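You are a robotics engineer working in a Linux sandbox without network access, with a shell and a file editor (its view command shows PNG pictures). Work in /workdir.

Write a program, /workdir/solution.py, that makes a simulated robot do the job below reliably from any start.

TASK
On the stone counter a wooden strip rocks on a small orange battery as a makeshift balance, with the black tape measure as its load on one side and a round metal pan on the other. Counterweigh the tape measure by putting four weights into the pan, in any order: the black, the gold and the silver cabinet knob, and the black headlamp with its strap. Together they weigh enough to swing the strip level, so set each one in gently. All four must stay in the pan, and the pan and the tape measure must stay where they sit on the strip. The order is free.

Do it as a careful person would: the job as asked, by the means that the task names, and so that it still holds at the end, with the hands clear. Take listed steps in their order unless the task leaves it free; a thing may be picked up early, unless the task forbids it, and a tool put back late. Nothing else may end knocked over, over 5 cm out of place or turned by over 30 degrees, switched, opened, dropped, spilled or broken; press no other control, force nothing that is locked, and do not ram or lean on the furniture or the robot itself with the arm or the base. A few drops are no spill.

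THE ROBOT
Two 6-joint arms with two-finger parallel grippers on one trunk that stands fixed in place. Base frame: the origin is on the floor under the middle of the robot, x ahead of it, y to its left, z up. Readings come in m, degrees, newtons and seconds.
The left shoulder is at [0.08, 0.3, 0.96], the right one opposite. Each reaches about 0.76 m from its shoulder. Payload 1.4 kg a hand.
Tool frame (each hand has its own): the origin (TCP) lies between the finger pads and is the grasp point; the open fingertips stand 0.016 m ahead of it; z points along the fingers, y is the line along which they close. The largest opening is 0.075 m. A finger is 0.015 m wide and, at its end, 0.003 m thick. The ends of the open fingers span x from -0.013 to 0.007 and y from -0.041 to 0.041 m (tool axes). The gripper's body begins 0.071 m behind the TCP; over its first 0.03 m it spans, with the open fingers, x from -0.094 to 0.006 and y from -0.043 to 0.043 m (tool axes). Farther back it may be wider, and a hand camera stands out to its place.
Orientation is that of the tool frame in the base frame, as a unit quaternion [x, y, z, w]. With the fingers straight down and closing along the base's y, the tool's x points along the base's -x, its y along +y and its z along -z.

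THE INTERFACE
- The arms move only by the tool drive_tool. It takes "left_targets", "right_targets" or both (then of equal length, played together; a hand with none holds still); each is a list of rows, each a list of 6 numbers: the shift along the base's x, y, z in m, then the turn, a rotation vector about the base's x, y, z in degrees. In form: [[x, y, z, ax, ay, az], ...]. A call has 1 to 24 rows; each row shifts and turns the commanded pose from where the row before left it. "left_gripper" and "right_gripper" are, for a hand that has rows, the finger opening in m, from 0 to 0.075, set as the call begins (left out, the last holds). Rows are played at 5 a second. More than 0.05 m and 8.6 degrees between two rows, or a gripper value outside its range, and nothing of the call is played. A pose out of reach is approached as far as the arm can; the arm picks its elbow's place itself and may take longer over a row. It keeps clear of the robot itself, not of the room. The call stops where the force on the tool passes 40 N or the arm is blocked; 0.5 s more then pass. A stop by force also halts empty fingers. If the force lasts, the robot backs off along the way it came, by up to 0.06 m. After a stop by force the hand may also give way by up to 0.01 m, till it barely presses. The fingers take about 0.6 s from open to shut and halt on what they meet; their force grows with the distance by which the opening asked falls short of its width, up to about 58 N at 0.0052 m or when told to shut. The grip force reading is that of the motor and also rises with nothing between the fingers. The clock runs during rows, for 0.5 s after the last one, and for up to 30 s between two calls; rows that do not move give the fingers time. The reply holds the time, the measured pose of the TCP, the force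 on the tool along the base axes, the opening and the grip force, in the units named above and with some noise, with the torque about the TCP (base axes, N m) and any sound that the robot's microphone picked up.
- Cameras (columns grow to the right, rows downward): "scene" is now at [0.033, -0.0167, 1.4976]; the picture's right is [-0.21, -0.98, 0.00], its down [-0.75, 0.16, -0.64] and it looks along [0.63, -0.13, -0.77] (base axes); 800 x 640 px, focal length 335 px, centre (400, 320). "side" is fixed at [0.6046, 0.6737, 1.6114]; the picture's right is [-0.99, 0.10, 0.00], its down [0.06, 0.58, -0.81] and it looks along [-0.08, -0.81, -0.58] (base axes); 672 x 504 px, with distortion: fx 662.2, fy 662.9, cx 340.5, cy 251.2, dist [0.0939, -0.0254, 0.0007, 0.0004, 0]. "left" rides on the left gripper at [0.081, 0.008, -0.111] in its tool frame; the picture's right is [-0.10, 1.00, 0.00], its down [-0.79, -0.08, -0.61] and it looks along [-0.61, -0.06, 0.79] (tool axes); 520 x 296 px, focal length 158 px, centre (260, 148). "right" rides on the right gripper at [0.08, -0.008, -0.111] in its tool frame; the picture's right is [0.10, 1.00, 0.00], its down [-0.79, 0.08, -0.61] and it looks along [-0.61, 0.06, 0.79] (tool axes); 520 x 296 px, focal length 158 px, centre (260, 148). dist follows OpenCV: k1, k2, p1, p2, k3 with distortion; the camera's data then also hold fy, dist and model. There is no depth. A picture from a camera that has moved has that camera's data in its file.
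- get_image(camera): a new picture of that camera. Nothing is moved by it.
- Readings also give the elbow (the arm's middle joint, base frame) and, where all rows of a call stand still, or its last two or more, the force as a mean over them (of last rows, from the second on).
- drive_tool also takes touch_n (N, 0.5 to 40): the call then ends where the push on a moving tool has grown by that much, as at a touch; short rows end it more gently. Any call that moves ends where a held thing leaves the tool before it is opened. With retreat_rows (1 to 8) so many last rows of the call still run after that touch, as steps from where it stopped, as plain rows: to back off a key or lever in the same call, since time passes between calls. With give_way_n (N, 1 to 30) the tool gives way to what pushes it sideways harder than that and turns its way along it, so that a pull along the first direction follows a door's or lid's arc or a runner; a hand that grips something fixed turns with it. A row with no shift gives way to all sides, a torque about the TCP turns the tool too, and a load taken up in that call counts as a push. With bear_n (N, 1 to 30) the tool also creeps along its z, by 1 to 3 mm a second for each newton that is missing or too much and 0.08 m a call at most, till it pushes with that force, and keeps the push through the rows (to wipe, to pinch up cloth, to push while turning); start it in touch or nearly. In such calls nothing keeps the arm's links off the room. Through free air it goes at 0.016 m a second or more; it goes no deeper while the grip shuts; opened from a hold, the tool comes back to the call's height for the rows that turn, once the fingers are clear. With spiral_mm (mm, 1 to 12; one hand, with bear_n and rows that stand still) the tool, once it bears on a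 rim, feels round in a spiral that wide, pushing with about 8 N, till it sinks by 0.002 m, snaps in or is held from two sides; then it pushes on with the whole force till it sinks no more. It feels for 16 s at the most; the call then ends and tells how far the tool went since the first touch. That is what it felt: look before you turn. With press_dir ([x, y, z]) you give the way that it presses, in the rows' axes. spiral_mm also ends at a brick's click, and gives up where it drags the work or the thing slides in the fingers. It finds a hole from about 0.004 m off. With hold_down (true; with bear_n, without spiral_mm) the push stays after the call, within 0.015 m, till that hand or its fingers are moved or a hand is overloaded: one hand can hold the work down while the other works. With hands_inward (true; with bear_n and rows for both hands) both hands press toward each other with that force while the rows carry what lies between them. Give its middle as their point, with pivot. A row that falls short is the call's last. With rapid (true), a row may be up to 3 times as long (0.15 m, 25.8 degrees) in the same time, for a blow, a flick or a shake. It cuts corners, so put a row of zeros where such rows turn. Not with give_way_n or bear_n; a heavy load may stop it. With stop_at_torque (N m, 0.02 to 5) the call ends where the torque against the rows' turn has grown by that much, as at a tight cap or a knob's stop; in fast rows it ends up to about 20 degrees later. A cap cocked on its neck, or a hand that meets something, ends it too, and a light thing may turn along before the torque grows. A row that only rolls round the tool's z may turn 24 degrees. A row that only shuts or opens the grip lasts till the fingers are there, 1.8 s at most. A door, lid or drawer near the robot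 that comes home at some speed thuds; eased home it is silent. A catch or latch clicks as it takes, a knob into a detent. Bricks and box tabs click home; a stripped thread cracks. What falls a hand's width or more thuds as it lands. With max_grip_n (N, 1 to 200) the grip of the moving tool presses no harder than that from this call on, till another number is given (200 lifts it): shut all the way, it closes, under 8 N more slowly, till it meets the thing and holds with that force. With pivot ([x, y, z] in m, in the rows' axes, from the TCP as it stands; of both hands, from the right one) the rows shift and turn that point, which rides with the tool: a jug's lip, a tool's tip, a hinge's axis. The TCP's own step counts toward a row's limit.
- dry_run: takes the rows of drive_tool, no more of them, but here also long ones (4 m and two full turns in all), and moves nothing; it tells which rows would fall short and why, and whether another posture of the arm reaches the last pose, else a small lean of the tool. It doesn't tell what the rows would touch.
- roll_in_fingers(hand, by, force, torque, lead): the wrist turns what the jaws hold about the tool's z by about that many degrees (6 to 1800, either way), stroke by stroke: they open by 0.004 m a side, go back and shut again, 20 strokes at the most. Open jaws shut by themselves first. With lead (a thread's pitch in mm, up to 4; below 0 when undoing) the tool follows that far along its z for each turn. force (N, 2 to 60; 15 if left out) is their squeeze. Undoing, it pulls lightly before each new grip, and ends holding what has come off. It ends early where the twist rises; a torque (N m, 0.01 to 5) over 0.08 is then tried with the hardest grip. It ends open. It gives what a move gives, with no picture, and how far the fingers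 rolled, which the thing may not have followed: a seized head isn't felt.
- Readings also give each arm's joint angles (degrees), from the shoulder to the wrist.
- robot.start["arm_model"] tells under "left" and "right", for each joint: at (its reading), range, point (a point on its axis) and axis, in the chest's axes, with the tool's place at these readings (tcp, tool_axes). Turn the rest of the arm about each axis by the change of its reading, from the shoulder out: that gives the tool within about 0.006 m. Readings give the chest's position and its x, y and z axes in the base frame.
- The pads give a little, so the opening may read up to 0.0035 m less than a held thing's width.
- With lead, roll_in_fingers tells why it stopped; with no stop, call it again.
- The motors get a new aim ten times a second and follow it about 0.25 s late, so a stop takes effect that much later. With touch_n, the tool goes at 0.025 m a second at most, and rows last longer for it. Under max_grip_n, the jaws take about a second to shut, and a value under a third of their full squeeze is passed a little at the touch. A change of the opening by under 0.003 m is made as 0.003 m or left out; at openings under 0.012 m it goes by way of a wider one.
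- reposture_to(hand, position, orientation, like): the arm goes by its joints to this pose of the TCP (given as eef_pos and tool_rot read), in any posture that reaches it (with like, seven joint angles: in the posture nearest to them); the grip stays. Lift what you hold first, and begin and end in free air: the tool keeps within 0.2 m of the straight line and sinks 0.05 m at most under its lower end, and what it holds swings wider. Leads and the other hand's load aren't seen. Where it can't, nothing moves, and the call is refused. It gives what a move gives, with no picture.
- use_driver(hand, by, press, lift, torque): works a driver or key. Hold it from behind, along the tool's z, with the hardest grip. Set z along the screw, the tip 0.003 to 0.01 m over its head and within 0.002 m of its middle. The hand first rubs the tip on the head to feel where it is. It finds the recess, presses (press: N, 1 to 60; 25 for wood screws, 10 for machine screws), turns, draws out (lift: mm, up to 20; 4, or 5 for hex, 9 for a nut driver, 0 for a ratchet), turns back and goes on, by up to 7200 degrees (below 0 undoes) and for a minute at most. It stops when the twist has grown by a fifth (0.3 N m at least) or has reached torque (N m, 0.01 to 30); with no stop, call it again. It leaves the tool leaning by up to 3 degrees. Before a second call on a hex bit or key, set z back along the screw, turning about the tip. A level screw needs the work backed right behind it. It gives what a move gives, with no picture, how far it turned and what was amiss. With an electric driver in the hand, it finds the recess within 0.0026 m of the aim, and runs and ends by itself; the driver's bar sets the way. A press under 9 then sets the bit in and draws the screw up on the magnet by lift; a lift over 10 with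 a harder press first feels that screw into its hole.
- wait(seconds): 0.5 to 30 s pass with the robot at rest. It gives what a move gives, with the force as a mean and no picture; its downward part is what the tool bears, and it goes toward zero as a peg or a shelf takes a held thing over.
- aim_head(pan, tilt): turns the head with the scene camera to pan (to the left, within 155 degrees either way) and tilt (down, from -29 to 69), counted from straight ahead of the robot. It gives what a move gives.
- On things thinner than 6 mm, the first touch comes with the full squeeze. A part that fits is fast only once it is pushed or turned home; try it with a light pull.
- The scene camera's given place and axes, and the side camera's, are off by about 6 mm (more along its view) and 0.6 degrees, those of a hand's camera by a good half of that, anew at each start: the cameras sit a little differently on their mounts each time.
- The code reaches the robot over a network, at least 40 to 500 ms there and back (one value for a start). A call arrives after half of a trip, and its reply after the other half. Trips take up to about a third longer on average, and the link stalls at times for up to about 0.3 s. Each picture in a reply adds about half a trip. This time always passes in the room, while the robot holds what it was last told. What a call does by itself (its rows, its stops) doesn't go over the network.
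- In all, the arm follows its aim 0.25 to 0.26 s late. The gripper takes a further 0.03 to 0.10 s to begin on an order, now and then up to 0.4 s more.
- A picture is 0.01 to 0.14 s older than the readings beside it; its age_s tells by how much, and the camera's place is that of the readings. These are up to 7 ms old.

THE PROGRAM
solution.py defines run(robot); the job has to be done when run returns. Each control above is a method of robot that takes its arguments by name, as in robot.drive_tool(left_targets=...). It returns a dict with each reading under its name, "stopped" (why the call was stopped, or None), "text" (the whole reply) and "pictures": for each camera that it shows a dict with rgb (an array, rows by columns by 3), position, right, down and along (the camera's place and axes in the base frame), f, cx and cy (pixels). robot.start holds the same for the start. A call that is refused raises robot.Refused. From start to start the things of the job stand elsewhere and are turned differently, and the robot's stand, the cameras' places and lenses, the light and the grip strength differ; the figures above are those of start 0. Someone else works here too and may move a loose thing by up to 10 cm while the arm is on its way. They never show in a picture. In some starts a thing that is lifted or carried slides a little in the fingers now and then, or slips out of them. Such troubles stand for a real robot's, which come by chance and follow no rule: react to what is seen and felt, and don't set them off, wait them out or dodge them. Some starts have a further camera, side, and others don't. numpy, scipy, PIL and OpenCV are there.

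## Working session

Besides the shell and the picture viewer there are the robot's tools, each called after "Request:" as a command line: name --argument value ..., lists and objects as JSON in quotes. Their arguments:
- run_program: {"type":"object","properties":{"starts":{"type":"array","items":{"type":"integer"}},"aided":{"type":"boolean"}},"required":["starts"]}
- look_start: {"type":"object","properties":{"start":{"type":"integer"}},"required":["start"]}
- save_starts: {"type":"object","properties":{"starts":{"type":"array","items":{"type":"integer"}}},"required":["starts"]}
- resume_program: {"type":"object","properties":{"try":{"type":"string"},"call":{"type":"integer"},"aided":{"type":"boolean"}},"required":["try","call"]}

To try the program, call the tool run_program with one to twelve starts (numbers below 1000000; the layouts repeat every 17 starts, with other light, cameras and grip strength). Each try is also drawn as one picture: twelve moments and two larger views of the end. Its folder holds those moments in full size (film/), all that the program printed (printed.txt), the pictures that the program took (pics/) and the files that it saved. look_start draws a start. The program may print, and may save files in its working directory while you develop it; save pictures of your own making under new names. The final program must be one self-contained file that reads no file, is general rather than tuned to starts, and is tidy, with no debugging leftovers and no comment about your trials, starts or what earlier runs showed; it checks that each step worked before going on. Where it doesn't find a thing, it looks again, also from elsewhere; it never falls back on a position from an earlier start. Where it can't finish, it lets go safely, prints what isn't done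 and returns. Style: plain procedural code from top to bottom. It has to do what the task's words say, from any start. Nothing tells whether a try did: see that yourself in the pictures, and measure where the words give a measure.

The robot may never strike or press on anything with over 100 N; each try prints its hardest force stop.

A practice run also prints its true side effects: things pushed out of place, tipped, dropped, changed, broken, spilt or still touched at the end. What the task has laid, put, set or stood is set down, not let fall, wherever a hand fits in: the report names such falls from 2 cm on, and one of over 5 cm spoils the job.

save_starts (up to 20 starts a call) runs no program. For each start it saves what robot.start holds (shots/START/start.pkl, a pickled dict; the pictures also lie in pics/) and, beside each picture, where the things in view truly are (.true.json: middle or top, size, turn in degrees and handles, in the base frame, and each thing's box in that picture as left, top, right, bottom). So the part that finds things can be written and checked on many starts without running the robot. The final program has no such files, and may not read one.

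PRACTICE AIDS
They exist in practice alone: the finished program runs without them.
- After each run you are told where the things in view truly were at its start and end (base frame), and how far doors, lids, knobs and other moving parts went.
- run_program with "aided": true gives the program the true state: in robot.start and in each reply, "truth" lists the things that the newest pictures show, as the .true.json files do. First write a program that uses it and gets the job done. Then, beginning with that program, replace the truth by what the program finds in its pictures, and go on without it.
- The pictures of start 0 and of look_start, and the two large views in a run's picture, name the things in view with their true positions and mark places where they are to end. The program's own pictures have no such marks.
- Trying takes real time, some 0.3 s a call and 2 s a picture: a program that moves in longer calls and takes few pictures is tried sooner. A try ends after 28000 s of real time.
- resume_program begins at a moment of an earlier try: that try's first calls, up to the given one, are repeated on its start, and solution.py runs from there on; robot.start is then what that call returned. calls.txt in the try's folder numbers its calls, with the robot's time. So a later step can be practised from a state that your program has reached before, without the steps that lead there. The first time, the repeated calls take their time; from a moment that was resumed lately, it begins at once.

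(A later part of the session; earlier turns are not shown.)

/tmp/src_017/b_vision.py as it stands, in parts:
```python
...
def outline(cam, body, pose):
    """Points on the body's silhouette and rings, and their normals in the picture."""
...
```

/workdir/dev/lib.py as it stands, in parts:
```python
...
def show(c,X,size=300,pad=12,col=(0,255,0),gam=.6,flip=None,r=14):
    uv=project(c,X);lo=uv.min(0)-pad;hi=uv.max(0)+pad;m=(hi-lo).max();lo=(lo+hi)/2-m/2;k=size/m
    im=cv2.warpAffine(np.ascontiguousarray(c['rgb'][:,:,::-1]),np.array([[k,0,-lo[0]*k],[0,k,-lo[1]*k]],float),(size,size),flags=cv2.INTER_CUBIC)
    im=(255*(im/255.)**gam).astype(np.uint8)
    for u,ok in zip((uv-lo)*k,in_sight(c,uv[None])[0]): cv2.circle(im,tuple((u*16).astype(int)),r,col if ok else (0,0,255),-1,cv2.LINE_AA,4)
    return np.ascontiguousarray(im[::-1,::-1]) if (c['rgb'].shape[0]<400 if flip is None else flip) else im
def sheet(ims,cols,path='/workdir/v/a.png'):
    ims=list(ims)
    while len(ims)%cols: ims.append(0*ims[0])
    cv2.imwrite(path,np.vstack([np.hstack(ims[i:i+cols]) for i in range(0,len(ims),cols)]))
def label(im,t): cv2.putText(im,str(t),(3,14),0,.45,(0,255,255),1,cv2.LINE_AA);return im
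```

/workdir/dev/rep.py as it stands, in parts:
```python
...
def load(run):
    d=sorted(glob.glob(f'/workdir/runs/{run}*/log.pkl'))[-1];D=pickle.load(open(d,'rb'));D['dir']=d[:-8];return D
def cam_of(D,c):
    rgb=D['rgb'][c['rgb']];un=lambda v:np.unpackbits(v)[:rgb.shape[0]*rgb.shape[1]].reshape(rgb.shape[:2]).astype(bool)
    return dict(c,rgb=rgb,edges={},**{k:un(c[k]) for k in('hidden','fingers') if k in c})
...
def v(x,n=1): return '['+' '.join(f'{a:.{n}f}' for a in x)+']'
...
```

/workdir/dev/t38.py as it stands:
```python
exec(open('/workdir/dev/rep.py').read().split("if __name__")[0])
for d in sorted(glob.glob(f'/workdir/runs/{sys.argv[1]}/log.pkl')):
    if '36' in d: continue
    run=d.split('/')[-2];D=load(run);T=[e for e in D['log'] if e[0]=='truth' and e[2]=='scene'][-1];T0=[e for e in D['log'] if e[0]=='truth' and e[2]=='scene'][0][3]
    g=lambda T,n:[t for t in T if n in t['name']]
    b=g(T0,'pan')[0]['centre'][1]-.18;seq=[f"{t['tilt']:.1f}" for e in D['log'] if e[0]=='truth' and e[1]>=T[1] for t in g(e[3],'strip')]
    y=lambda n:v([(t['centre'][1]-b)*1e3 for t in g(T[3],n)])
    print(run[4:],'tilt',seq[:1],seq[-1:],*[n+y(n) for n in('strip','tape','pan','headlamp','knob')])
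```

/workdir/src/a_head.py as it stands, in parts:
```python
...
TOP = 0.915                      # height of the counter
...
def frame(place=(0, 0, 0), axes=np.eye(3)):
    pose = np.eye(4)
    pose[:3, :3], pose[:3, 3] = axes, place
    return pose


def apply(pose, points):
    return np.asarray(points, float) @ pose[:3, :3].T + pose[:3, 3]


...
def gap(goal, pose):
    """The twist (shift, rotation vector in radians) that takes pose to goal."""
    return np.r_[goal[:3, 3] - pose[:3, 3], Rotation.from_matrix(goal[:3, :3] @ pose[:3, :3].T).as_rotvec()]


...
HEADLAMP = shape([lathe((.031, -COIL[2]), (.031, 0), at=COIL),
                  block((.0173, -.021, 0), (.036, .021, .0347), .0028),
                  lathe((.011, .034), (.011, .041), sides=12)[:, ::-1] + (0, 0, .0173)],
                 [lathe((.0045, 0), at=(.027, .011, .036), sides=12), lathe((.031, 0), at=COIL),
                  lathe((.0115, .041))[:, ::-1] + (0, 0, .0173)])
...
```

Request:
run_program --starts '[36,41,42,43,44,45,46,50]' --aided true

```text
start 36: the program ran to its end; ended at 365 s after 169 calls; force stops 0; side effects: none; picture: runs/018_start36/film.png
truly, at the start (base frame, m): cabinet knob middle [0.541, 0.031, 0.928], turned 28.0 degrees; drain pan middle [0.66, 0.2, 0.98], turned -90.0 degrees; cabinet knob middle [0.557, -0.032, 0.928], turned 137.0 degrees; cabinet knob middle [0.582, -0.136, 0.928], turned -177.0 degrees; headlamp middle [0.554, 0.128, 0.933], turned 3.0 degrees; tape measure middle [0.66, -0.14, 0.953], turned -90.0 degrees; cap nut middle [0.731, 0.414, 0.919], turned -90.0 degrees; cap nut middle [0.722, 0.437, 0.919], turned -90.0 degrees; nine volt battery middle [0.66, 0.02, 0.923], turned 0.0 degrees; marked trim strip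 middle [0.66, 0.019, 0.939], turned -90.0 degrees; lamp bracket middle [0.801, 0.376, 0.935], turned -70.0 degrees
truly, at the end (base frame, m): cabinet knob middle [0.664, 0.236, 0.988], turned 50.0 degrees; drain pan middle [0.663, 0.206, 0.968], turned -88.0 degrees; cabinet knob middle [0.662, 0.195, 0.988], turned 160.0 degrees; cabinet knob middle [0.636, 0.22, 0.988], turned -156.0 degrees; headlamp middle [0.66, 0.209, 0.967], turned 81.0 degrees; tape measure middle [0.66, -0.138, 0.963], turned -90.0 degrees; cap nut middle [0.722, 0.437, 0.919], turned -90.0 degrees; cap nut middle [0.731, 0.414, 0.919], turned -90.0 degrees
Done: the weights are in the pan and the strip has swung level.

start 41: the program ran to its end; ended at 399 s after 182 calls; force stops 0; side effects: none; picture: runs/018_start41/film.png
truly, at the start (base frame, m): cabinet knob middle [0.556, -0.008, 0.928], turned -167.0 degrees; drain pan middle [0.66, 0.15, 0.98], turned -90.0 degrees; cabinet knob middle [0.514, -0.123, 0.928], turned 76.0 degrees; cabinet knob middle [0.55, -0.18, 0.928], turned 78.0 degrees; headlamp middle [0.557, 0.06, 0.933], turned -90.0 degrees; tape measure middle [0.66, -0.19, 0.953], turned -90.0 degrees; cap nut middle [0.722, 0.387, 0.919], turned -90.0 degrees; cap nut middle [0.731, 0.364, 0.919], turned -90.0 degrees; nine volt battery middle [0.66, -0.03, 0.923], turned 0.0 degrees; marked trim strip middle [0.66, -0.031, 0.939], turned -90.0 degrees; lamp bracket middle [0.801, 0.326, 0.935], turned -70.0 degrees
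truly, at the end (base frame, m): cabinet knob middle [0.662, 0.181, 0.988], turned -151.0 degrees; drain pan middle [0.661, 0.153, 0.968], turned -89.0 degrees; cabinet knob middle [0.655, 0.143, 0.988], turned 102.0 degrees; cabinet knob middle [0.633, 0.168, 0.988], turned 104.0 degrees; headlamp middle [0.657, 0.156, 0.967], turned 80.0 degrees; tape measure middle [0.66, -0.188, 0.963], turned -90.0 degrees; cap nut middle [0.722, 0.387, 0.919], turned -90.0 degrees
Done: the weights are in the pan and the strip has swung level.

start 42: the program ran to its end; ended at 1002 s after 350 calls; force stops 0; side effects: headlamp was dropped, not set down; cabinet knob was let fall 3 cm into its place; headlamp was let fall 9 cm into its place; picture: runs/018_start42/film.png
truly, at the start (base frame, m): cabinet knob middle [0.57, -0.031, 0.928], turned 83.0 degrees; drain pan middle [0.66, 0.15, 0.98], turned -90.0 degrees; cabinet knob middle [0.549, -0.165, 0.928], turned 17.0 degrees; cabinet knob middle [0.567, -0.305, 0.928], turned -41.0 degrees; headlamp middle [0.575, 0.04, 0.933], turned 82.0 degrees; tape measure middle [0.66, -0.19, 0.953], turned -90.0 degrees; cap nut middle [0.722, 0.387, 0.919], turned -90.0 degrees; cap nut middle [0.731, 0.364, 0.919], turned -90.0 degrees; nine volt battery middle [0.66, -0.03, 0.923], turned 0.0 degrees; marked trim strip middle [0.66, -0.031, 0.939], turned -90.0 degrees; lamp bracket middle [0.801, 0.326, 0.935], turned -70.0 degrees
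truly, at the end (base frame, m): cabinet knob middle [0.64, 0.155, 0.975], turned 100.0 degrees; drain pan middle [0.67, 0.155, 0.981], turned -91.0 degrees; cabinet knob middle [0.68, 0.127, 0.973], turned 25.0 degrees; cabinet knob middle [0.649, 0.128, 0.978], turned 29.0 degrees; headlamp middle [0.55, 0.123, 0.929], turned 41.0 degrees; tape measure middle [0.663, -0.192, 0.953], turned -89.0 degrees; cap nut middle [0.722, 0.387, 0.919], turned -90.0 degrees
truly, parts that move: pliers handle turns from 0 (shut) to 30 (open) degrees: 0 at the start, 0 to 0 on the way, 0 at the end
116 the left hand was stopped: stopped in row 5 (left hand): the held thing left the tool; the commanded pose is now the measured one
Not done: the strip was not seen level; 4 of the 4 weights were set into the pan.

start 43: the program ran to its end; ended at 441 s after 228 calls; force stops 0; side effects: none; picture: runs/018_start43/film.png
truly, at the start (base frame, m): cabinet knob middle [0.572, -0.11, 0.928], turned 164.0 degrees; drain pan middle [0.66, 0.1, 0.98], turned -90.0 degrees; cabinet knob middle [0.574, -0.18, 0.928], turned 60.0 degrees; cabinet knob middle [0.554, -0.356, 0.928], turned -120.0 degrees; headlamp middle [0.574, -0.015, 0.933], turned -15.0 degrees; tape measure middle [0.66, -0.24, 0.953], turned -90.0 degrees; nine volt battery middle [0.66, -0.08, 0.923], turned 0.0 degrees; marked trim strip middle [0.66, -0.081, 0.939], turned -90.0 degrees; lamp bracket middle [0.801, 0.276, 0.935], turned -70.0 degrees
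truly, at the end (base frame, m): cabinet knob middle [0.679, 0.128, 0.993], turned -166.0 degrees; drain pan middle [0.671, 0.103, 0.968], turned -82.0 degrees; cabinet knob middle [0.67, 0.091, 0.988], turned 75.0 degrees; cabinet knob middle [0.651, 0.117, 0.989], turned -74.0 degrees; headlamp middle [0.668, 0.106, 0.967], turned 79.0 degrees; tape measure middle [0.657, -0.239, 0.962], turned -91.0 degrees
Done: the weights are in the pan and the strip has swung level.

start 44: the program ran to its end; ended at 481 s after 215 calls; force stops 0; side effects: none; picture: runs/018_start44/film.png
truly, at the start (base frame, m): cabinet knob middle [0.521, 0.011, 0.928], turned -30.0 degrees; drain pan middle [0.66, 0.2, 0.98], turned -90.0 degrees; cabinet knob middle [0.537, -0.084, 0.928], turned 6.0 degrees; cabinet knob middle [0.591, -0.193, 0.928], turned 156.0 degrees; headlamp middle [0.534, 0.128, 0.933], turned 17.0 degrees; tape measure middle [0.66, -0.14, 0.953], turned -90.0 degrees; cap nut middle [0.722, 0.437, 0.919], turned -90.0 degrees; nine volt battery middle [0.66, 0.02, 0.923], turned 0.0 degrees; marked trim strip middle [0.66, 0.019, 0.939], turned -90.0 degrees; lamp bracket middle [0.801, 0.376, 0.935], turned -70.0 degrees
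truly, at the end (base frame, m): cabinet knob middle [0.666, 0.232, 0.988], turned -9.0 degrees; drain pan middle [0.663, 0.206, 0.968], turned -87.0 degrees; cabinet knob middle [0.66, 0.198, 0.988], turned 37.0 degrees; cabinet knob middle [0.637, 0.221, 0.988], turned -162.0 degrees; headlamp middle [0.659, 0.209, 0.967], turned 81.0 degrees; tape measure middle [0.66, -0.139, 0.963], turned -90.0 degrees; cap nut middle [0.722, 0.437, 0.919], turned -90.0 degrees; cap nut middle [0.731, 0.414, 0.919], turned -90.0 degrees
truly, parts that move: pliers handle turns from 0 (shut) to 30 (open) degrees: 0 at the start, 0 to 0 on the way, 0 at the end
72 the headlamp is not seen where it was
Done: the weights are in the pan and the strip has swung level.

start 45: the program ran to its end; ended at 552 s after 238 calls; force stops 0; side effects: none; picture: runs/018_start45/film.png
truly, at the start (base frame, m): cabinet knob middle [0.59, -0.097, 0.928], turned 176.0 degrees; drain pan middle [0.66, 0.1, 0.98], turned -90.0 degrees; cabinet knob middle [0.581, -0.174, 0.928], turned -142.0 degrees; cabinet knob middle [0.585, -0.354, 0.928], turned -104.0 degrees; headlamp middle [0.538, 0.031, 0.933], turned -37.0 degrees; tape measure middle [0.66, -0.24, 0.953], turned -90.0 degrees; cap nut middle [0.722, 0.337, 0.919], turned -90.0 degrees; cap nut middle [0.731, 0.314, 0.919], turned -90.0 degrees; nine volt battery middle [0.66, -0.08, 0.923], turned 0.0 degrees; marked trim strip middle [0.66, -0.081, 0.939], turned -90.0 degrees; lamp bracket middle [0.801, 0.276, 0.935], turned -70.0 degrees
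truly, at the end (base frame, m): cabinet knob middle [0.672, 0.127, 0.989], turned -171.0 degrees; drain pan middle [0.662, 0.103, 0.968], turned -89.0 degrees; cabinet knob middle [0.66, 0.091, 0.988], turned -130.0 degrees; cabinet knob middle [0.639, 0.119, 0.989], turned -48.0 degrees; headlamp middle [0.661, 0.108, 0.967], turned 74.0 degrees; tape measure middle [0.66, -0.239, 0.962], turned -90.0 degrees
truly, parts that move: pliers handle turns from 0 (shut) to 30 (open) degrees: 0 at the start, 0 to 0 on the way, 0 at the end
78 the headlamp is not seen where it was
Done: the weights are in the pan and the strip has swung level.

start 46: the program ran to its end; ended at 1391 s after 500 calls; force stops 0; side effects: none; picture: runs/018_start46/film.png
truly, at the start (base frame, m): cabinet knob middle [0.634, -0.125, 0.928], turned 15.0 degrees; drain pan middle [0.71, 0.1, 0.98], turned -90.0 degrees; cabinet knob middle [0.634, -0.189, 0.928], turned 74.0 degrees; cabinet knob middle [0.599, -0.309, 0.928], turned 13.0 degrees; headlamp middle [0.618, 0.002, 0.933], turned -83.0 degrees; tape measure middle [0.71, -0.24, 0.953], turned -90.0 degrees; nine volt battery middle [0.71, -0.08, 0.923], turned 0.0 degrees; marked trim strip middle [0.71, -0.081, 0.939], turned -90.0 degrees
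truly, at the end (base frame, m): cabinet knob middle [0.714, 0.121, 0.993], turned 40.0 degrees; drain pan middle [0.712, 0.098, 0.972], turned -91.0 degrees; cabinet knob middle [0.705, 0.085, 0.992], turned 98.0 degrees; cabinet knob middle [0.683, 0.111, 0.993], turned 41.0 degrees; headlamp middle [0.708, 0.095, 0.971], turned 70.0 degrees; tape measure middle [0.71, -0.239, 0.959], turned -90.0 degrees
191 the headlamp is not seen where it was
272 the headlamp is not seen where it was
Not done: the strip was not seen level; 4 of the 4 weights were set into the pan.

start 50: the program ran to its end; ended at 634 s after 291 calls; force stops 0; side effects: none; picture: runs/018_start50/film.png
truly, at the start (base frame, m): cabinet knob middle [0.647, -0.146, 0.928], turned 83.0 degrees; drain pan middle [0.71, 0.1, 0.98], turned -90.0 degrees; cabinet knob middle [0.582, -0.212, 0.928], turned 31.0 degrees; cabinet knob middle [0.625, -0.324, 0.928], turned 44.0 degrees; headlamp middle [0.612, -0.058, 0.933], turned -6.0 degrees; tape measure middle [0.71, -0.24, 0.953], turned -90.0 degrees; cap nut middle [0.772, 0.337, 0.919], turned -90.0 degrees; cap nut middle [0.781, 0.314, 0.919], turned -90.0 degrees; nine volt battery middle [0.71, -0.08, 0.923], turned 0.0 degrees; marked trim strip middle [0.71, -0.081, 0.939], turned -90.0 degrees
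truly, at the end (base frame, m): cabinet knob middle [0.715, 0.13, 0.989], turned 100.0 degrees; drain pan middle [0.71, 0.103, 0.968], turned -89.0 degrees; cabinet knob middle [0.706, 0.092, 0.988], turned 56.0 degrees; cabinet knob middle [0.686, 0.117, 0.988], turned 79.0 degrees; headlamp middle [0.708, 0.109, 0.967], turned 75.0 degrees; tape measure middle [0.71, -0.239, 0.963], turned -90.0 degrees
truly, parts that move: pliers handle turns from 0 (shut) to 30 (open) degrees: 0 at the start, 0 to 0 on the way, 0 at the end
Done: the weights are in the pan and the strip has swung level.
```

```bash
cd /workdir && python3 dev/sum.py "018_*" | cut -c1-260; cat dev/rep.py | cut -c1-260; python3 dev/rep.py 018_start42 70 175 "note move truth text" | cut -c1-220 | head -60
```

```text
start36 Lh~LhLkLkLk rel xy2.2 z1.7..3.3 miss [4.9 1.9 2.5] fit k0.27 h0.25 p0.38 found 0.26/0.17 slope 0.33+0.06 pan [3 6 2] unloc 1/40 []
start41 Lh~Lh~LhLkLkLk rel xy1.4 z-1.5..3.3 miss [1.8 3.7 2.5] fit k0.32 h0.25 p0.40 found 0.32/0.18 slope 0.38+0.11 pan [1 3 1] unloc 1/44 []
start42 Lh<LhLkLkRk~Lk rel xy5.9 z2.4..5.1 miss [3.1 2.1 2.2] fit k0.20 h0.26 p0.31 found 0.28/0.19 slope 0.32+0.13 pan [18 10 2] unloc 1/89 ['116 the commanded pose is now the measured one']
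start43 Rh~Lh~LhLkLkRk~Lk rel xy7.5 z1.9..4.4 miss [5.0 2.0 5.8] fit k0.28 h0.32 p0.42 found 0.30/0.18 slope 0.36+0.07 pan [11 3 9] unloc 4/52 []
start44 LhLh~LhLkLkRk~Lk rel xy2.0 z0.4..3.0 miss [2.6 3.3 1.5] fit k0.28 h0.10 p0.48 found 0.28/0.17 slope 0.33+0.06 pan [3 6 3] unloc 1/49 ['72 the headlamp is not seen where it was']
start45 Rh~Rh~Lh~LhLkLkRk~Lk rel xy2.6 z2.9..3.3 miss [3.3 1.7 3.3] fit k0.27 h0.06 p0.40 found 0.29/0.18 slope 0.35+0.08 pan [2 3 1] unloc 2/55 ['78 the headlamp is not seen where it was']
start46 Lh~Lh~Lh~Lh~Lh~LhRk~LkRk~LkRk~Lk rel xy4.1 z1.9..9.2 miss [3.5 2.7 4.1] fit k0.21 h0.14 p0.38 found 0.27/0.21 slope 0.28+0.02 pan [2 4 1] unloc 9/121 ['191 the headlamp is not seen where it was', '272 the headlamp is not seen where it was']
start50 Rh<Rh~Lh~LhRk~LkRk~LkRk~Lk rel xy2.3 z0.4..3.6 miss [4.1 3.3 3.8] fit k0.23 h0.27 p0.37 found 0.24/0.19 slope 0.32+0.07 pan [0 3 1] unloc 8/66 []
exec(open('/workdir/dev/lib.py').read())
def load(run):
    d=sorted(glob.glob(f'/workdir/runs/{run}*/log.pkl'))[-1];D=pickle.load(open(d,'rb'));D['dir']=d[:-8];return D
def cam_of(D,c):
    rgb=D['rgb'][c['rgb']];un=lambda v:np.unpackbits(v)[:rgb.shape[0]*rgb.shape[1]].reshape(rgb.shape[:2]).astype(bool)
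    return dict(c,rgb=rgb,edges={},**{k:un(c[k]) for k in('hidden','fingers') if k in c})
U=np.array([1e3]*3+[57.3]*3)
def v(x,n=1): return '['+' '.join(f'{a:.{n}f}' for a in x)+']'
def report(D,t0=0,t1=1e9,kinds='look fit note text truth'):
    last={}
    for e in D['log']:
        if e[0]=='truth':
            for t in e[3]:
                key=t['name'] if 'knob' not in t['name'] else None
                if key in('drain pan','headlamp','tape measure','marked trim strip','nine volt battery'):
                    now=np.r_[np.array(t['centre'])*1e3,t['yaw'],t['tilt']]
                    if key in last and abs(now-last[key]).max()>1.5 and t0<=e[1]<=t1 and 'truth' in kinds and key in kinds+'drain pan tape measure marked trim strip nine volt battery': print(f'{e[1]:.0f} TRUE',key,v(now,0))
                    if key not in last or abs(now-last[key]).max()>1.5: last[key]=now
        if e[0] not in kinds or not t0<=(e[1] or 0)<=t1: continue
        if e[0]=='look': print(f'{e[1]:.0f} look',e[2][0],e[3]['agree'],v(e[4]*U),'at',v(e[5][:3,3]*1e3,0),f'h{yaw_of(e[5]):.0f} t{tilt_of(e[5]):.0f} w{e[6]*1e3:.1f}')
        if e[0]=='fit': print(f'{e[1]:.0f}   fit',e[2],e[4],f'{e[7]:.2f}',v(gap(e[6],e[5])*U))
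        if e[0]=='move': print(f'{e[1]:.0f}     move',e[2][0],v(e[4][:3,3]*1e3,0),v(gap(e[4],e[3])[:3]*1e3),e[5])
        if e[0]=='note': print(f'{e[1]:.0f} NOTE',*[v(gap(a,np.eye(4))*U) if getattr(a,'shape',0)==(4,4) else a for a in e[2]])
        if e[0]=='text': print(e[1],'TEXT',e[2],[l for l in e[3].split('\n') if 'sound' in l or 'heard' in l])
def fits(D,t0,t1,cols=6,size=230,only=None):
    ims=[]
    for e in D['log']:
        if e[0]=='fit' and t0<=e[1]<=t1 and (only is None or only in e[2]+e[4]):
            c=cam_of(D,e[3][-1]);ims.append(label(show(c,outline(c,globals()[e[4]],e[6])[0],size,r=10),f'{e[1]:.0f} {e[2]} {e[7]:.2f}'))
    sheet(ims,cols)
if __name__=='__main__':
    a=sys.argv;D=load(a[1]);t0,t1=(float(a[2]),float(a[3])) if len(a)>3 else (0,1e9)
    if len(a)>4 and a[4]=='pic': fits(D,t0,t1,only=a[5] if len(a)>5 else None)
    else: report(D,t0,t1,*a[4:5])
70     move l [573 44 975] [0.0 0.2 0.2] [5.6, -2.8, 2.9]
73     move l [572 45 952] [-0.4 -1.0 -0.5] [-9.7, 6.3, -2.9]
74     move l [573 44 945] [1.0 -0.3 2.5] [-2.6, 1.5, 0.6]
75     move l [573 44 937] [-0.4 -0.5 -2.5] [-9.4, 6.4, -2.0]
75 NOTE miss [-0.9  0.9  1. ]
79 NOTE width 0.0643
80     move l [570 51 938] [1.3 -0.9 1.2] [10.9, -6.6, 1.7]
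82     move l [563 60 938] [0.9 0.1 0.9] [5.3, -3.7, 0.5]
83     move l [557 68 938] [0.2 0.9 0.6] [7.2, -4.4, 2.1]
84     move l [550 74 938] [-0.5 -0.8 0.6] [5.6, -4.1, 1.3]
87     move l [549 74 974] [-0.5 1.7 -3.6] [7.6, -3.2, 0.5]
87 NOTE step left headlamp pan
95     move l [580 68 1000] [-1.7 1.0 0.1] [6.0, -3.5, 1.9]
98     move l [584 68 983] [1.1 0.8 1.7] [-1.6, 0.9, 0.2]
101     move l [585 66 959] [1.0 -0.9 -1.4] [-2.9, 1.9, 1.2]
102     move l [585 67 953] [0.1 0.0 3.9] [-3.2, 1.1, 0.6]
103     move l [585 67 943] [-0.1 -0.1 -3.9] [-2.3, 1.8, 1.0]
103 NOTE miss [-3.1  0.5  2.2]
106 NOTE width 0.0445
108     move l [584 67 961] [-1.8 1.0 -4.7] [-0.7, 1.0, -4.5]
111     move l [594 62 965] [-0.7 -2.3 5.6] [-6.6, 3.4, -1.6]
114     move l [594 61 1049] [0.8 -0.3 -5.0] [-3.6, 1.6, -5.4]
115.8 TEXT stopped in row 5 (left hand): the held thing left the tool; the commanded pose is now the measured one []
116 NOTE TROUBLE the left hand was stopped: stopped in row 5 (left hand): the held thing left the tool; the commanded pose is now the measured one
120     move l [642 123 1108] [1.2 0.8 -4.5] [-1.5, 0.1, -2.1]
123     move l [292 485 997] [-3.4 -0.4 6.3] [-2.3, -2.7, -1.4]
123 TRUE drain pan [678 160 981 -91 4]
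128     move r [476 -104 1069] [-0.6 1.4 3.7] [-7.3, -4.4, -6.6]
130     move r [474 -176 1011] [-2.0 -0.5 6.1] [7.1, 3.7, 3.0]
134     move r [293 -473 986] [2.1 1.2 -4.0] [-2.5, 3.2, -2.7]
138     move l [481 201 1070] [1.9 -3.9 4.8] [0.7, 0.5, 2.1]
141     move l [479 77 1009] [0.9 1.8 3.7] [-5.8, 4.1, -3.5]
141 NOTE survey 5
141 NOTE found headlamp 0.19 False [560.0 123.0 915.0 0.0 -0.0 130.1]
141 NOTE found knob 0.38 True [555.0 -161.5 915.0 0.0 -0.0 -0.5]
141 NOTE found knob 0.36 True [576.8 -28.1 915.0 0.0 -0.0 -0.5]
141 NOTE found knob 0.28 True [572.5 -302.7 915.0 0.0 -0.0 -0.5]
141 NOTE step left knob pan
```

View /workdir/runs/018_start42/film.png

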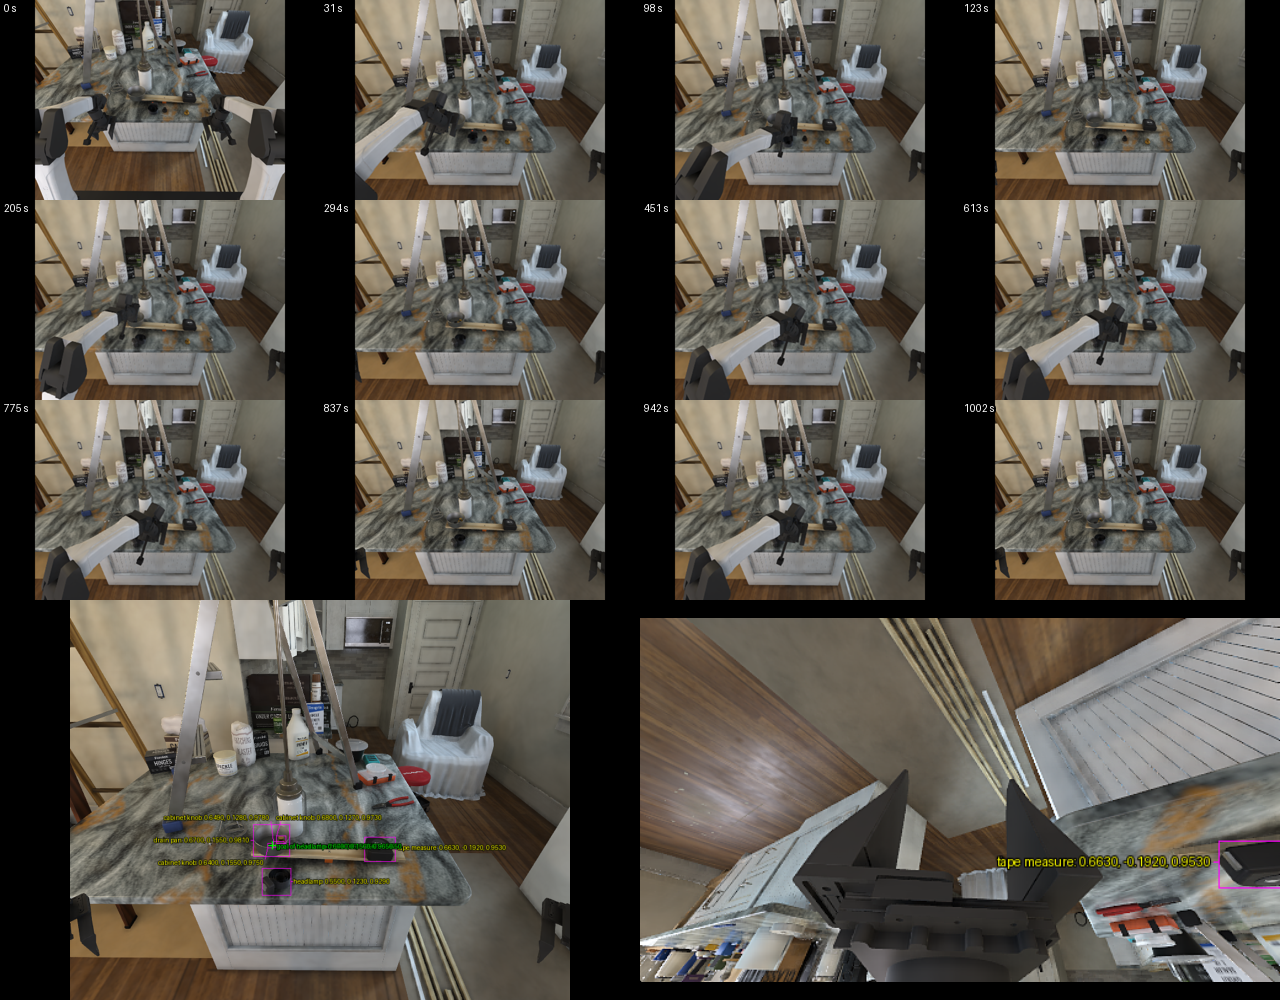

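```bash
cd /workdir && python3 dev/rep.py 018_start42 103 124 "look fit" | cut -c1-200; python3 - <<'E'
exec(open('/workdir/dev/rep.py').read().split("if __name__")[0])
D=load('018_start42')
for e in D['log']:
    if e[0]=='move' and 103<e[1]<121: print(round(e[1]),'width',e[6])
    if e[0]=='text': print(e[3][:700])
    if e[0]=='truth' and 106<e[1]<124:
        for t in e[3]:
            if t['name']=='headlamp': print(round(e[1]),e[2],{k:t[k] for k in t if k!='name'})
ims=[]
for e in D['log']:
    if e[0]=='fit' and e[2]=='see_hold' and 106<e[1]<116:
        c=cam_of(D,e[3][-1]);ims.append(label(show(c,outline(c,HEADLAMP,e[6])[0],300,r=10),f'{e[1]:.0f} {e[7]:.2f}'))
    if e[0]=='look' and 135<e[1]<142:
        c=cam_of(D,e[3]);ims.append(label(show(c,apply(frame((.56,.123,TOP)),HEADLAMP['points']*1.3),300,r=1),f'{e[1]:.0f}'))
sheet(ims,4)
import re
for d in sorted(glob.glob('/workdir/runs/01[2-8]*/log.pkl')):
    L=pickle.load(open(d,'rb'))['log']
    for e in L:
        if e[0]=='note' and e[2][0]=='TROUBLE' and ('left the tool' in e[2][1] or 'slipped' in e[2][1]):
            st=[x[2][1:] for x in L if x[0]=='note' and x[2][0]=='step' and x[1]<e[1]][-1];m=[x for x in L if x[0]=='move' and x[1]<=e[1]][-1]
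            print(d.split('/')[-2],round(e[1]),st,'z',round(m[4][2,3],3))
print(len(glob.glob('/workdir/runs/01[2-8]*/log.pkl')))
E
```

```text
108 look l 296 [0.0 -0.4 -1.1 0.1 -0.0 -0.0] at [584 66 960] h-9 t56 w44.5
108   fit see_hold HEADLAMP 0.35 [-1.1 0.5 0.7 0.5 0.3 -0.5]
111 look l 326 [-0.7 -0.4 0.8 -0.0 -0.1 0.0] at [593 62 966] h-14 t58 w44.5
111   fit see_hold HEADLAMP 0.43 [1.4 -0.4 -0.1 -0.5 -0.4 1.2]
108 width 0.0445
108 left {'centre': [0.548, 0.067, 0.95], 'size': [0.066, 0.083, 0.036], 'yaw': 81.0, 'tilt': 1, 'foot_top_z': [0.931, 0.969]}
111 width 0.0445
111 left {'centre': [0.558, 0.065, 0.955], 'size': [0.066, 0.083, 0.036], 'yaw': 77.0, 'tilt': 2, 'foot_top_z': [0.935, 0.974]}
114 width 0.0445
t: 115.8
left_eef_pos: [0.6488, 0.1159, 1.0608]
left_tool_rot: [0.114, 0.855, -0.036, 0.505]
left_ft_force: [-0.5, -0.8, 0.9]
left_moment: [-0.01, 0.14, 0.06]
left_gripper_width: 0.0408
left_grip_force: 0.0
left_joint angles: [19.1, 37.9, 0.0, 54.8, 26.6, 96.4, 0.1]
left_elbow: [0.232, 0.2401, 1.1678]
right_eef_pos: [0.2877, -0.4806, 0.9893]
right_tool_rot: [0.324, 0.942, -0.026, 0.08]
right_ft_force: [0.0, 0.0, -1.4]
right_moment: [0.01, -0.04, -0.05]
right_gripper_width: 0.075
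right_grip_force: 0.1
right_joint angles: [-38.5, 4.8, 0.0, 96.6, 69.1, 89.8, -0.5]
right_elbow: [0.0929, -0.326, 1.223]
left joints allow a turn about the tool's z of: [120.0, -120.0]
chest position: [0.0001, 0.0, 0
120 width 0.0
123 scene {'centre': [0.551, 0.115, 0.929], 'size': [0.066, 0.083, 0.036], 'yaw': 37.0, 'tilt': 171, 'foot_top_z': [0.905, 0.954]}
013_start29 343 ('left', 'headlamp', 'relay') z 0.938
015_start23 130 ('left', 'headlamp', 'pan') z 0.962
015_start29 250 ('left', 'headlamp', 'relay') z 0.956
015_start29 365 ('left', 'headlamp', 'pan') z 0.973
017_start41 94 ('left', 'headlamp', 'relay') z 0.954
017_start41 178 ('left', 'headlamp', 'relay') z 0.965
018_start42 116 ('left', 'headlamp', 'pan') z 1.049
45
```

View /workdir/v/a.png

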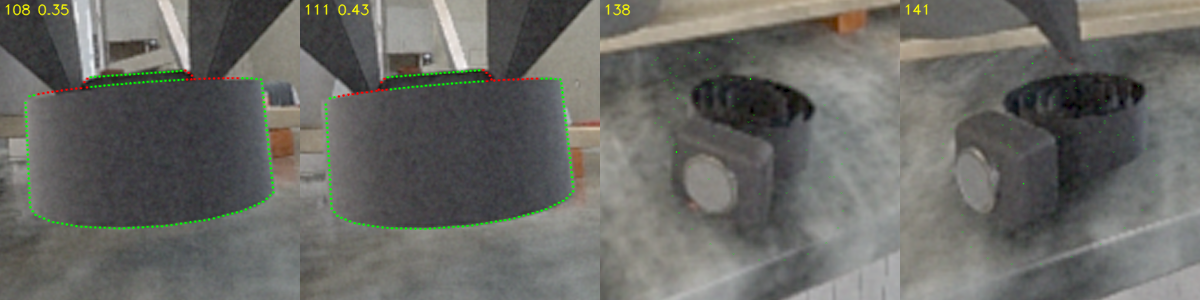

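```bash
cd /workdir && sed -i "s/    if '36' in d: continue/    if '017_start36' in d or '018_start42' in d: continue/" dev/t38.py && python3 dev/t38.py "01[678]_*" | cut -c1-170; python3 dev/rep.py 018_start46 0 700 "note" | grep -v "found\|miss\|width" | cut -c1-120 | head -24;  python3 dev/rep.py 018_start43 0 700 "note truth" | grep -v "found\|miss\|width" | cut -c1-120 | head -30
```

```text
start24 tilt ['0.0'] ['0.0'] strip[] tape[-159.0] pan[182.0] headlamp[182.0] knob[201.0 162.0 187.0]
start29 tilt ['1.0'] ['1.0'] strip[] tape[-159.0] pan[183.0] headlamp[181.0] knob[203.0 166.0 192.0]
start30 tilt ['1.0'] ['1.0'] strip[] tape[-159.0] pan[182.0] headlamp[183.0] knob[204.0 165.0 192.0]
start32 tilt ['1.0'] ['1.0'] strip[] tape[-159.0] pan[182.0] headlamp[183.0] knob[206.0 164.0 190.0]
start33 tilt ['1.0'] ['1.0'] strip[] tape[-159.0] pan[182.0] headlamp[185.0] knob[206.0 163.0 191.0]
start34 tilt ['1.0'] ['1.0'] strip[] tape[-159.0] pan[182.0] headlamp[183.0] knob[207.0 165.0 192.0]
start35 tilt ['0.0'] ['0.0'] strip[] tape[-159.0] pan[183.0] headlamp[182.0] knob[200.0 163.0 189.0]
start37 tilt ['1.0'] ['1.0'] strip[] tape[-159.0] pan[184.0] headlamp[185.0] knob[204.0 165.0 194.0]
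start38 tilt ['1.0'] ['1.0'] strip[] tape[-159.0] pan[183.0] headlamp[185.0] knob[203.0 164.0 192.0]
start39 tilt ['1.0'] ['1.0'] strip[] tape[-159.0] pan[182.0] headlamp[182.0] knob[204.0 162.0 189.0]
start40 tilt ['0.0'] ['0.0'] strip[] tape[-159.0] pan[183.0] headlamp[184.0] knob[199.0 161.0 188.0]
start41 tilt ['2.0'] ['2.0'] strip[] tape[-159.0] pan[179.0] headlamp[180.0] knob[199.0 162.0 189.0]
start42 tilt ['2.0'] ['2.0'] strip[] tape[-159.0] pan[182.0] headlamp[181.0] knob[200.0 159.0 186.0]
start36 tilt ['0.0'] ['0.0'] strip[] tape[-158.0] pan[186.0] headlamp[189.0] knob[216.0 175.0 200.0]
start41 tilt ['0.0'] ['0.0'] strip[] tape[-158.0] pan[183.0] headlamp[186.0] knob[211.0 173.0 198.0]
start43 tilt ['1.0'] ['1.0'] strip[] tape[-159.0] pan[183.0] headlamp[186.0] knob[208.0 171.0 197.0]
start44 tilt ['0.0'] ['0.0'] strip[] tape[-159.0] pan[186.0] headlamp[189.0] knob[212.0 178.0 201.0]
start45 tilt ['0.0'] ['0.0'] strip[] tape[-159.0] pan[183.0] headlamp[188.0] knob[207.0 171.0 199.0]
start46 tilt ['2.0'] ['2.0'] strip[] tape[-159.0] pan[178.0] headlamp[175.0] knob[201.0 165.0 191.0]
start50 tilt ['0.0'] ['0.0'] strip[] tape[-159.0] pan[183.0] headlamp[189.0] knob[210.0 172.0 197.0]
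40 NOTE survey 5
40 NOTE step left headlamp counter
115 NOTE step left headlamp counter
166 NOTE step left headlamp counter
191 NOTE TROUBLE the headlamp is not seen where it was
222 NOTE survey 5
222 NOTE step left headlamp counter
272 NOTE TROUBLE the headlamp is not seen where it was
302 NOTE survey 5
302 NOTE step left headlamp counter
372 NOTE step left headlamp pan
418 NOTE release [0.4 -4.0 9.2 -0.1 -9.6 -0.2]
422 NOTE step right knob counter
474 NOTE step left knob pan
524 NOTE release [-0.9 -0.4 1.9 -1.1 -1.7 0.1]
528 NOTE step right knob counter
576 NOTE step left knob pan
632 NOTE release [1.7 -1.0 3.8 -1.4 -1.6 0.2]
636 NOTE step right knob counter
682 NOTE step left knob pan
33 NOTE survey 5
33 NOTE step right headlamp counter
98 NOTE step left headlamp counter
156 NOTE step left headlamp pan
195 NOTE release [5.4 0.5 1.9 0.2 -1.4 0.5]
198 NOTE step left knob pan
205 TRUE drain pan [668 102 980 -81 4]
237 NOTE release [5.3 -5.4 4.4 -1.1 -1.3 0.1]
241 NOTE step left knob pan
252 TRUE drain pan [671 101 980 -82 4]
252 TRUE tape measure [657 -241 953 -91 4]
279 NOTE release [-0.5 -2.0 3.7 0.1 -0.3 -0.2]
282 NOTE step right knob counter
323 NOTE step left knob pan
375 NOTE release [0.7 -2.3 3.4 -0.5 -0.2 -0.1]
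386 TRUE drain pan [671 103 968 -82 1]
386 TRUE tape measure [657 -239 962 -91 1]
390 TRUE marked trim strip [660 -81 938 -91 1]
404 NOTE survey 5
```

```bash
cd /workdir && python3 dev/rep.py 018_start43 176 238 "note truth move look fit" | cut -c1-130; echo; python3 dev/rep.py 018_start46 392 420 "note truth move look fit" | cut -c1-130
```

```text
176     move l [591 12 966] [0.4 -0.1 1.2] [7.7, -5.2, -1.5]
176 look l 236 [-0.8 -0.6 -1.6 0.2 0.1 -0.2] at [590 12 965] h-39 t58 w44.7
176   fit see_hold HEADLAMP 0.49 [-0.4 -2.5 0.6 0.6 -0.1 -0.2]
179     move l [604 23 957] [-1.1 -1.0 -1.2] [-6.2, 4.6, -2.4]
179 look l 309 [1.4 2.0 0.6 -0.0 -0.1 0.1] at [605 25 958] h-11 t59 w44.7
179   fit see_hold HEADLAMP 0.50 [-0.2 -0.6 0.1 -0.4 -0.1 1.1]
183     move l [608 25 1058] [2.2 0.1 3.4] [-8.8, 6.4, -5.5]
185     move l [699 110 1045] [-0.2 -0.5 -9.5] [-11.8, 4.9, -4.9]
186     move l [700 111 1054] [0.3 0.4 -0.4] [0.6, -0.8, -2.3]
186 look l 65 [-0.2 1.6 -1.2 -0.1 0.2 -0.2] at [700 112 1053] h-12 t64 w44.7
186   fit see_hold HEADLAMP 0.48 [-0.5 1.0 0.6 0.3 -0.7 0.2]
186   fit see_pan PAN 0.42 [-2.5 2.5 1.0 0.0 0.0 0.0]
189     move l [698 110 1052] [0.3 -1.9 0.3] [-4.2, 0.6, -0.6]
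190     move l [698 112 1056] [0.3 -0.2 4.1] [-9.5, 4.7, -4.9]
191     move l [703 111 1029] [0.8 -0.2 8.2] [7.3, -3.1, 2.7]
193     move l [707 110 1009] [1.5 -0.3 1.0] [3.5, -0.2, 0.4]
194     move l [708 110 1006] [0.5 -0.0 6.2] [0.5, -0.9, 1.2]
195     move l [709 110 993] [0.5 0.4 -4.6] [3.1, -1.5, 2.0]
195 NOTE release [5.4 0.5 1.9 0.2 -1.4 0.5]
198     move l [701 112 1068] [-0.5 0.8 7.5] [6.9, -3.3, 2.2]
198 NOTE step left knob pan
205     move l [586 -101 1010] [2.0 -1.9 11.3] [-7.6, 5.6, -0.2]
205 TRUE drain pan [668 102 980 -81 4]
205 look l 93 [-1.9 -1.2 1.8 0.4 0.0 0.3] at [584 -102 1011] h-41 t65 w41.8
205   fit see_weight KNOB 0.29 [0.8 0.2 0.0 0.0 0.0 0.0]
207     move l [585 -100 977] [-0.7 -1.5 -2.8] [-5.8, 4.2, -0.3]
207 look l 95 [-0.0 -1.0 -0.1 -0.3 -0.3 0.0] at [585 -101 976] h-42 t62 w41.8
207   fit see_weight KNOB 0.37 [-0.3 -0.4 0.0 0.0 0.0 0.0]
209     move l [585 -98 976] [-0.5 1.0 -0.7] [0.3, -0.1, -0.6]
211     move l [586 -100 956] [0.9 -1.7 -0.2] [-11.3, 9.0, -2.2]
212     move l [587 -100 953] [1.1 -0.1 5.8] [1.8, -0.7, 2.4]
213     move l [586 -99 938] [-0.7 1.0 -7.3] [-12.6, 7.7, -1.6]
213 look l 96 [-0.2 -0.2 -0.8 -0.0 0.3 0.1] at [586 -99 938] h-41 t58 w41.8
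213   fit see_weight KNOB 0.31 [-0.1 0.1 0.0 0.0 0.0 0.0]
213 NOTE miss [-0.6 -0.5  5.8]
217 NOTE width 0.0163
218     move l [585 -97 957] [-2.0 2.2 -3.1] [5.4, -3.7, -1.4]
218 look l 101 [0.6 -0.8 -1.2 0.2 -0.1 -0.2] at [586 -98 956] h-41 t58 w16.3
218   fit see_hold KNOB 0.31 [-2.1 -0.5 0.0 0.0 0.0 0.0]
222     move l [584 27 957] [1.3 -0.8 3.0] [8.8, -7.3, 0.1]
222 look l 224 [-0.3 -0.6 -0.1 -0.2 -0.1 -0.0] at [584 27 957] h-17 t59 w16.3
222   fit see_hold KNOB 0.34 [2.5 -0.1 -0.4 0.0 0.0 0.0]
225     move l [582 25 1045] [-1.7 -1.5 -2.0] [-2.8, 1.6, -3.1]
227     move l [686 141 1052] [1.9 4.6 5.3] [-15.5, 4.5, -7.1]
228     move l [686 135 1054] [1.9 -1.2 6.8] [12.1, -4.6, 3.8]
228 look l 92 [-0.3 4.5 0.4 -0.1 -0.2 0.4] at [686 139 1054] h-16 t61 w16.3
228   fit see_hold KNOB 0.40 [-0.0 0.4 -0.0 0.0 0.0 0.0]
228   fit see_pan PAN 0.52 [6.8 0.1 -0.2 0.0 0.0 0.0]
231     move l [689 136 1033] [-2.6 0.8 -10.6] [-12.4, 3.4, -3.5]
232     move l [693 135 1037] [0.8 -0.4 -1.1] [-3.7, 1.1, -1.2]
233     move l [694 134 1028] [0.4 -0.9 3.2] [-2.5, 0.2, 0.1]
234     move l [696 134 1022] [0.9 -0.2 1.4] [-9.4, 4.9, -2.3]
235     move l [697 134 1022] [0.3 0.3 3.7] [-1.8, 0.2, 1.1]
236     move l [699 133 1021] [1.7 -0.9 2.3] [-3.1, 1.6, 1.0]
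236     move l [699 133 1020] [0.6 0.1 1.5] [-5.2, 1.6, -0.5]
237     move l [700 132 1020] [0.7 -0.5 1.1] [-7.2, 3.1, 0.3]
237 NOTE release [5.3 -5.4 4.4 -1.1 -1.3 0.1]

393 NOTE width 0.0454
394     move l [651 289 953] [-6.0 2.7 -14.0] [5.1, -0.5, -3.0]
396     move l [652 287 967] [0.5 -2.2 0.2] [3.1, 0.3, -2.5]
396 look l 237 [0.3 -0.2 -0.9 0.0 0.1 -0.0] at [652 287 966] h15 t67 w45.4
396   fit see_hold HEADLAMP 0.55 [-3.4 2.6 -0.2 0.2 -0.2 -0.4]
399     move l [652 184 960] [-1.4 1.5 -1.0] [-5.5, 1.4, -0.9]
399 look l 118 [-0.4 -0.1 0.1 -0.2 -0.0 -0.1] at [652 184 960] h-15 t67 w45.4
399   fit see_hold HEADLAMP 0.45 [0.8 -0.2 1.7 -1.2 -2.1 -0.2]
403     move l [656 183 1061] [3.8 -0.6 -0.7] [-1.2, 0.9, -4.7]
405     move l [740 104 1058] [-1.0 3.1 -3.3] [-10.9, 3.3, -3.6]
407     move l [740 100 1058] [-0.6 -0.8 -3.4] [-4.4, 1.6, -1.7]
407 look l 0 [0.0 0.0 0.0 0.0 0.0 0.0] at [740 100 1058] h-15 t79 w45.4
407   fit see_hold HEADLAMP 0.56 [-0.1 0.3 -0.5 0.7 1.0 -0.8]
407   fit see_pan PAN 0.38 [-2.6 -5.1 -0.5 0.0 0.0 0.0]
410     move l [743 102 1060] [2.6 0.5 1.5] [10.5, -2.1, 1.3]
411     move l [741 101 1061] [0.3 -0.7 0.3] [5.4, -1.0, -1.3]
413     move l [743 97 1039] [-1.7 -2.8 10.7] [-1.0, 0.5, 0.3]
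415     move l [744 96 1018] [-0.3 0.3 -1.1] [-8.6, 2.8, -1.2]
416     move l [745 96 1012] [-0.0 -0.4 2.8] [-7.5, 2.8, -1.5]
417     move l [745 96 1009] [0.4 0.6 2.0] [-6.1, 2.7, -0.9]
418     move l [745 96 1004] [-0.4 -0.4 -1.7] [-12.8, 4.4, -1.6]
418 NOTE release [0.4 -4.0 9.2 -0.1 -9.6 -0.2]
```

```bash
cd /workdir && cat > dev/t45.py <<'E'
exec(open('/workdir/dev/rep.py').read().split("if __name__")[0])
for d in sorted(glob.glob(f'/workdir/runs/{sys.argv[1]}/log.pkl')):
    run=d.split('/')[-2];L=load(run)['log'];out=[];pan=None;pend=None;lamp=None
    for e in L:
        if e[0]=='note' and e[2][0]=='release':
            if pend is not None: out.append(pend+'?')
            g=gap(e[2][1],np.eye(4))[:3]*1e3;pend=f'{g[0]:.0f},{g[1]:.0f},{g[2]:.0f}';t=e[1]
        if e[0]=='truth':
            P=[np.r_[np.array(x['centre'][:2])*1e3,x['yaw']] for x in e[3] if x['name']=='drain pan']
            H=[np.array(x['centre'])*1e3 for x in e[3] if x['name']=='headlamp']
            if P and pend is not None and pan is not None and e[1]>t:
                out.append(pend+'>'+v(P[0]-pan,0));pend=None
            if P: pan=P[0]
            if P and H and lamp is None and H[0][2]>965 and out: lamp=v(H[0][:2]-pan[:2],0)
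    print(run[:3],run[9:],*out,'lamp',lamp)
E
python3 dev/t45.py "01[678]_*" | cut -c1-150
```

```text
016 24 0,-0,2>[1 0 0] 0,-1,4>[0 0 0] 1,-0,3>[0 0 0] -0,-2,2>[0 3 0] lamp [-4 0]
016 29 -2,-2,5>[-3 1 0] 1,-0,6>[0 0 0] -0,1,2>[0 0 0] 1,-1,2>[0 3 0] lamp [-3 -2]
016 30 -1,1,1>[0 0 0] 1,-1,4>[0 0 0] 1,1,3>[0 0 0] 1,-4,4>[0 2 0] lamp [-5 1]
016 32 -1,2,4>[-1 0 1] 1,0,1>[0 0 0] -0,-2,2>[0 0 0] 2,-2,4>[0 2 0] lamp [-5 1]
016 33 -1,0,6>[0 0 0] 0,-1,2>[0 0 0] -1,1,1>[0 0 0] 1,1,3>[0 2 0] lamp [-4 2]
016 34 0,1,10>[0 0 0] -0,1,2>[0 0 0] 2,-2,2>[0 0 0] 1,1,1>[0 2 0] lamp [-5 0]
017 35 -0,-2,3>[-1 0 1] -0,-0,1>[0 0 0] 0,2,1>[0 0 0] -0,0,4>[0 3 0] lamp [-5 0]
017 36 lamp None
017 37 1,1,3>[3 1 3] 1,1,0>[0 0 0] -2,2,3>[0 0 0] -2,-1,3>[0 3 0] lamp [-2 2]
017 38 -0,-0,2>[-1 1 0] 0,2,3>[0 0 0] -0,1,5>[0 0 0] 2,-1,2>[0 2 0] lamp [-5 2]
017 39 0,1,3>[0 0 0] 2,-1,3>[0 0 0] 2,-0,2>[0 0 0] -0,-2,3>[0 2 0] lamp [-5 0]
017 40 1,-1,1>[1 0 0] -1,1,3>[0 0 0] -1,-1,3>[0 0 0] 0,1,3>[0 3 0] lamp [-4 2]
017 41 3,1,3>[4 -2 1] 2,0,2>[1 -1 0] 0,3,4>[0 0 0] -0,-1,2>[0 2 0] lamp [-2 0]
017 42 1,-0,1>[0 0 0] 1,-2,4>[0 0 0] 0,-3,2>[0 0 0] -1,-0,2>[0 2 0] lamp [-4 -1]
018 36 1,1,2>[3 3 2] -2,1,2>[0 0 0] -0,-1,2>[0 0 0] -0,1,3>[0 3 0] lamp [-3 3]
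018 41 -1,-0,3>[1 1 1] -0,1,3>[0 0 0] -1,0,-2>[0 0 0] 1,0,3>[0 2 0] lamp [-4 2]
018 42 1,-0,5>[0 0 0] 2,-2,4>[-2 -3 -1] 3,-5,2>[-6 -2 1] lamp None
018 43 5,0,2>[8 2 9] 5,-5,4>[3 -1 -1] -0,-2,4>[0 0 0] 1,-2,3>[0 2 0] lamp [-4 3]
018 44 1,0,0>[3 3 3] -0,1,1>[0 0 0] -1,2,3>[0 0 0] -1,0,1>[0 3 0] lamp [-4 3]
018 45 3,0,3>[2 1 1] -0,-1,3>[0 0 0] -0,-1,3>[0 0 0] -1,0,3>[0 2 0] lamp [-1 5]
018 46 0,-4,9>[2 -4 -1] -1,-0,2>[0 0 0] 2,-1,4>[0 0 0] 1,0,3>[0 2 0] lamp [-4 -3]
018 50 2,-1,4>[0 1 1] -2,-0,2>[0 0 0] 1,1,1>[0 0 0] -1,-1,0>[0 2 0] lamp [-2 5]
```

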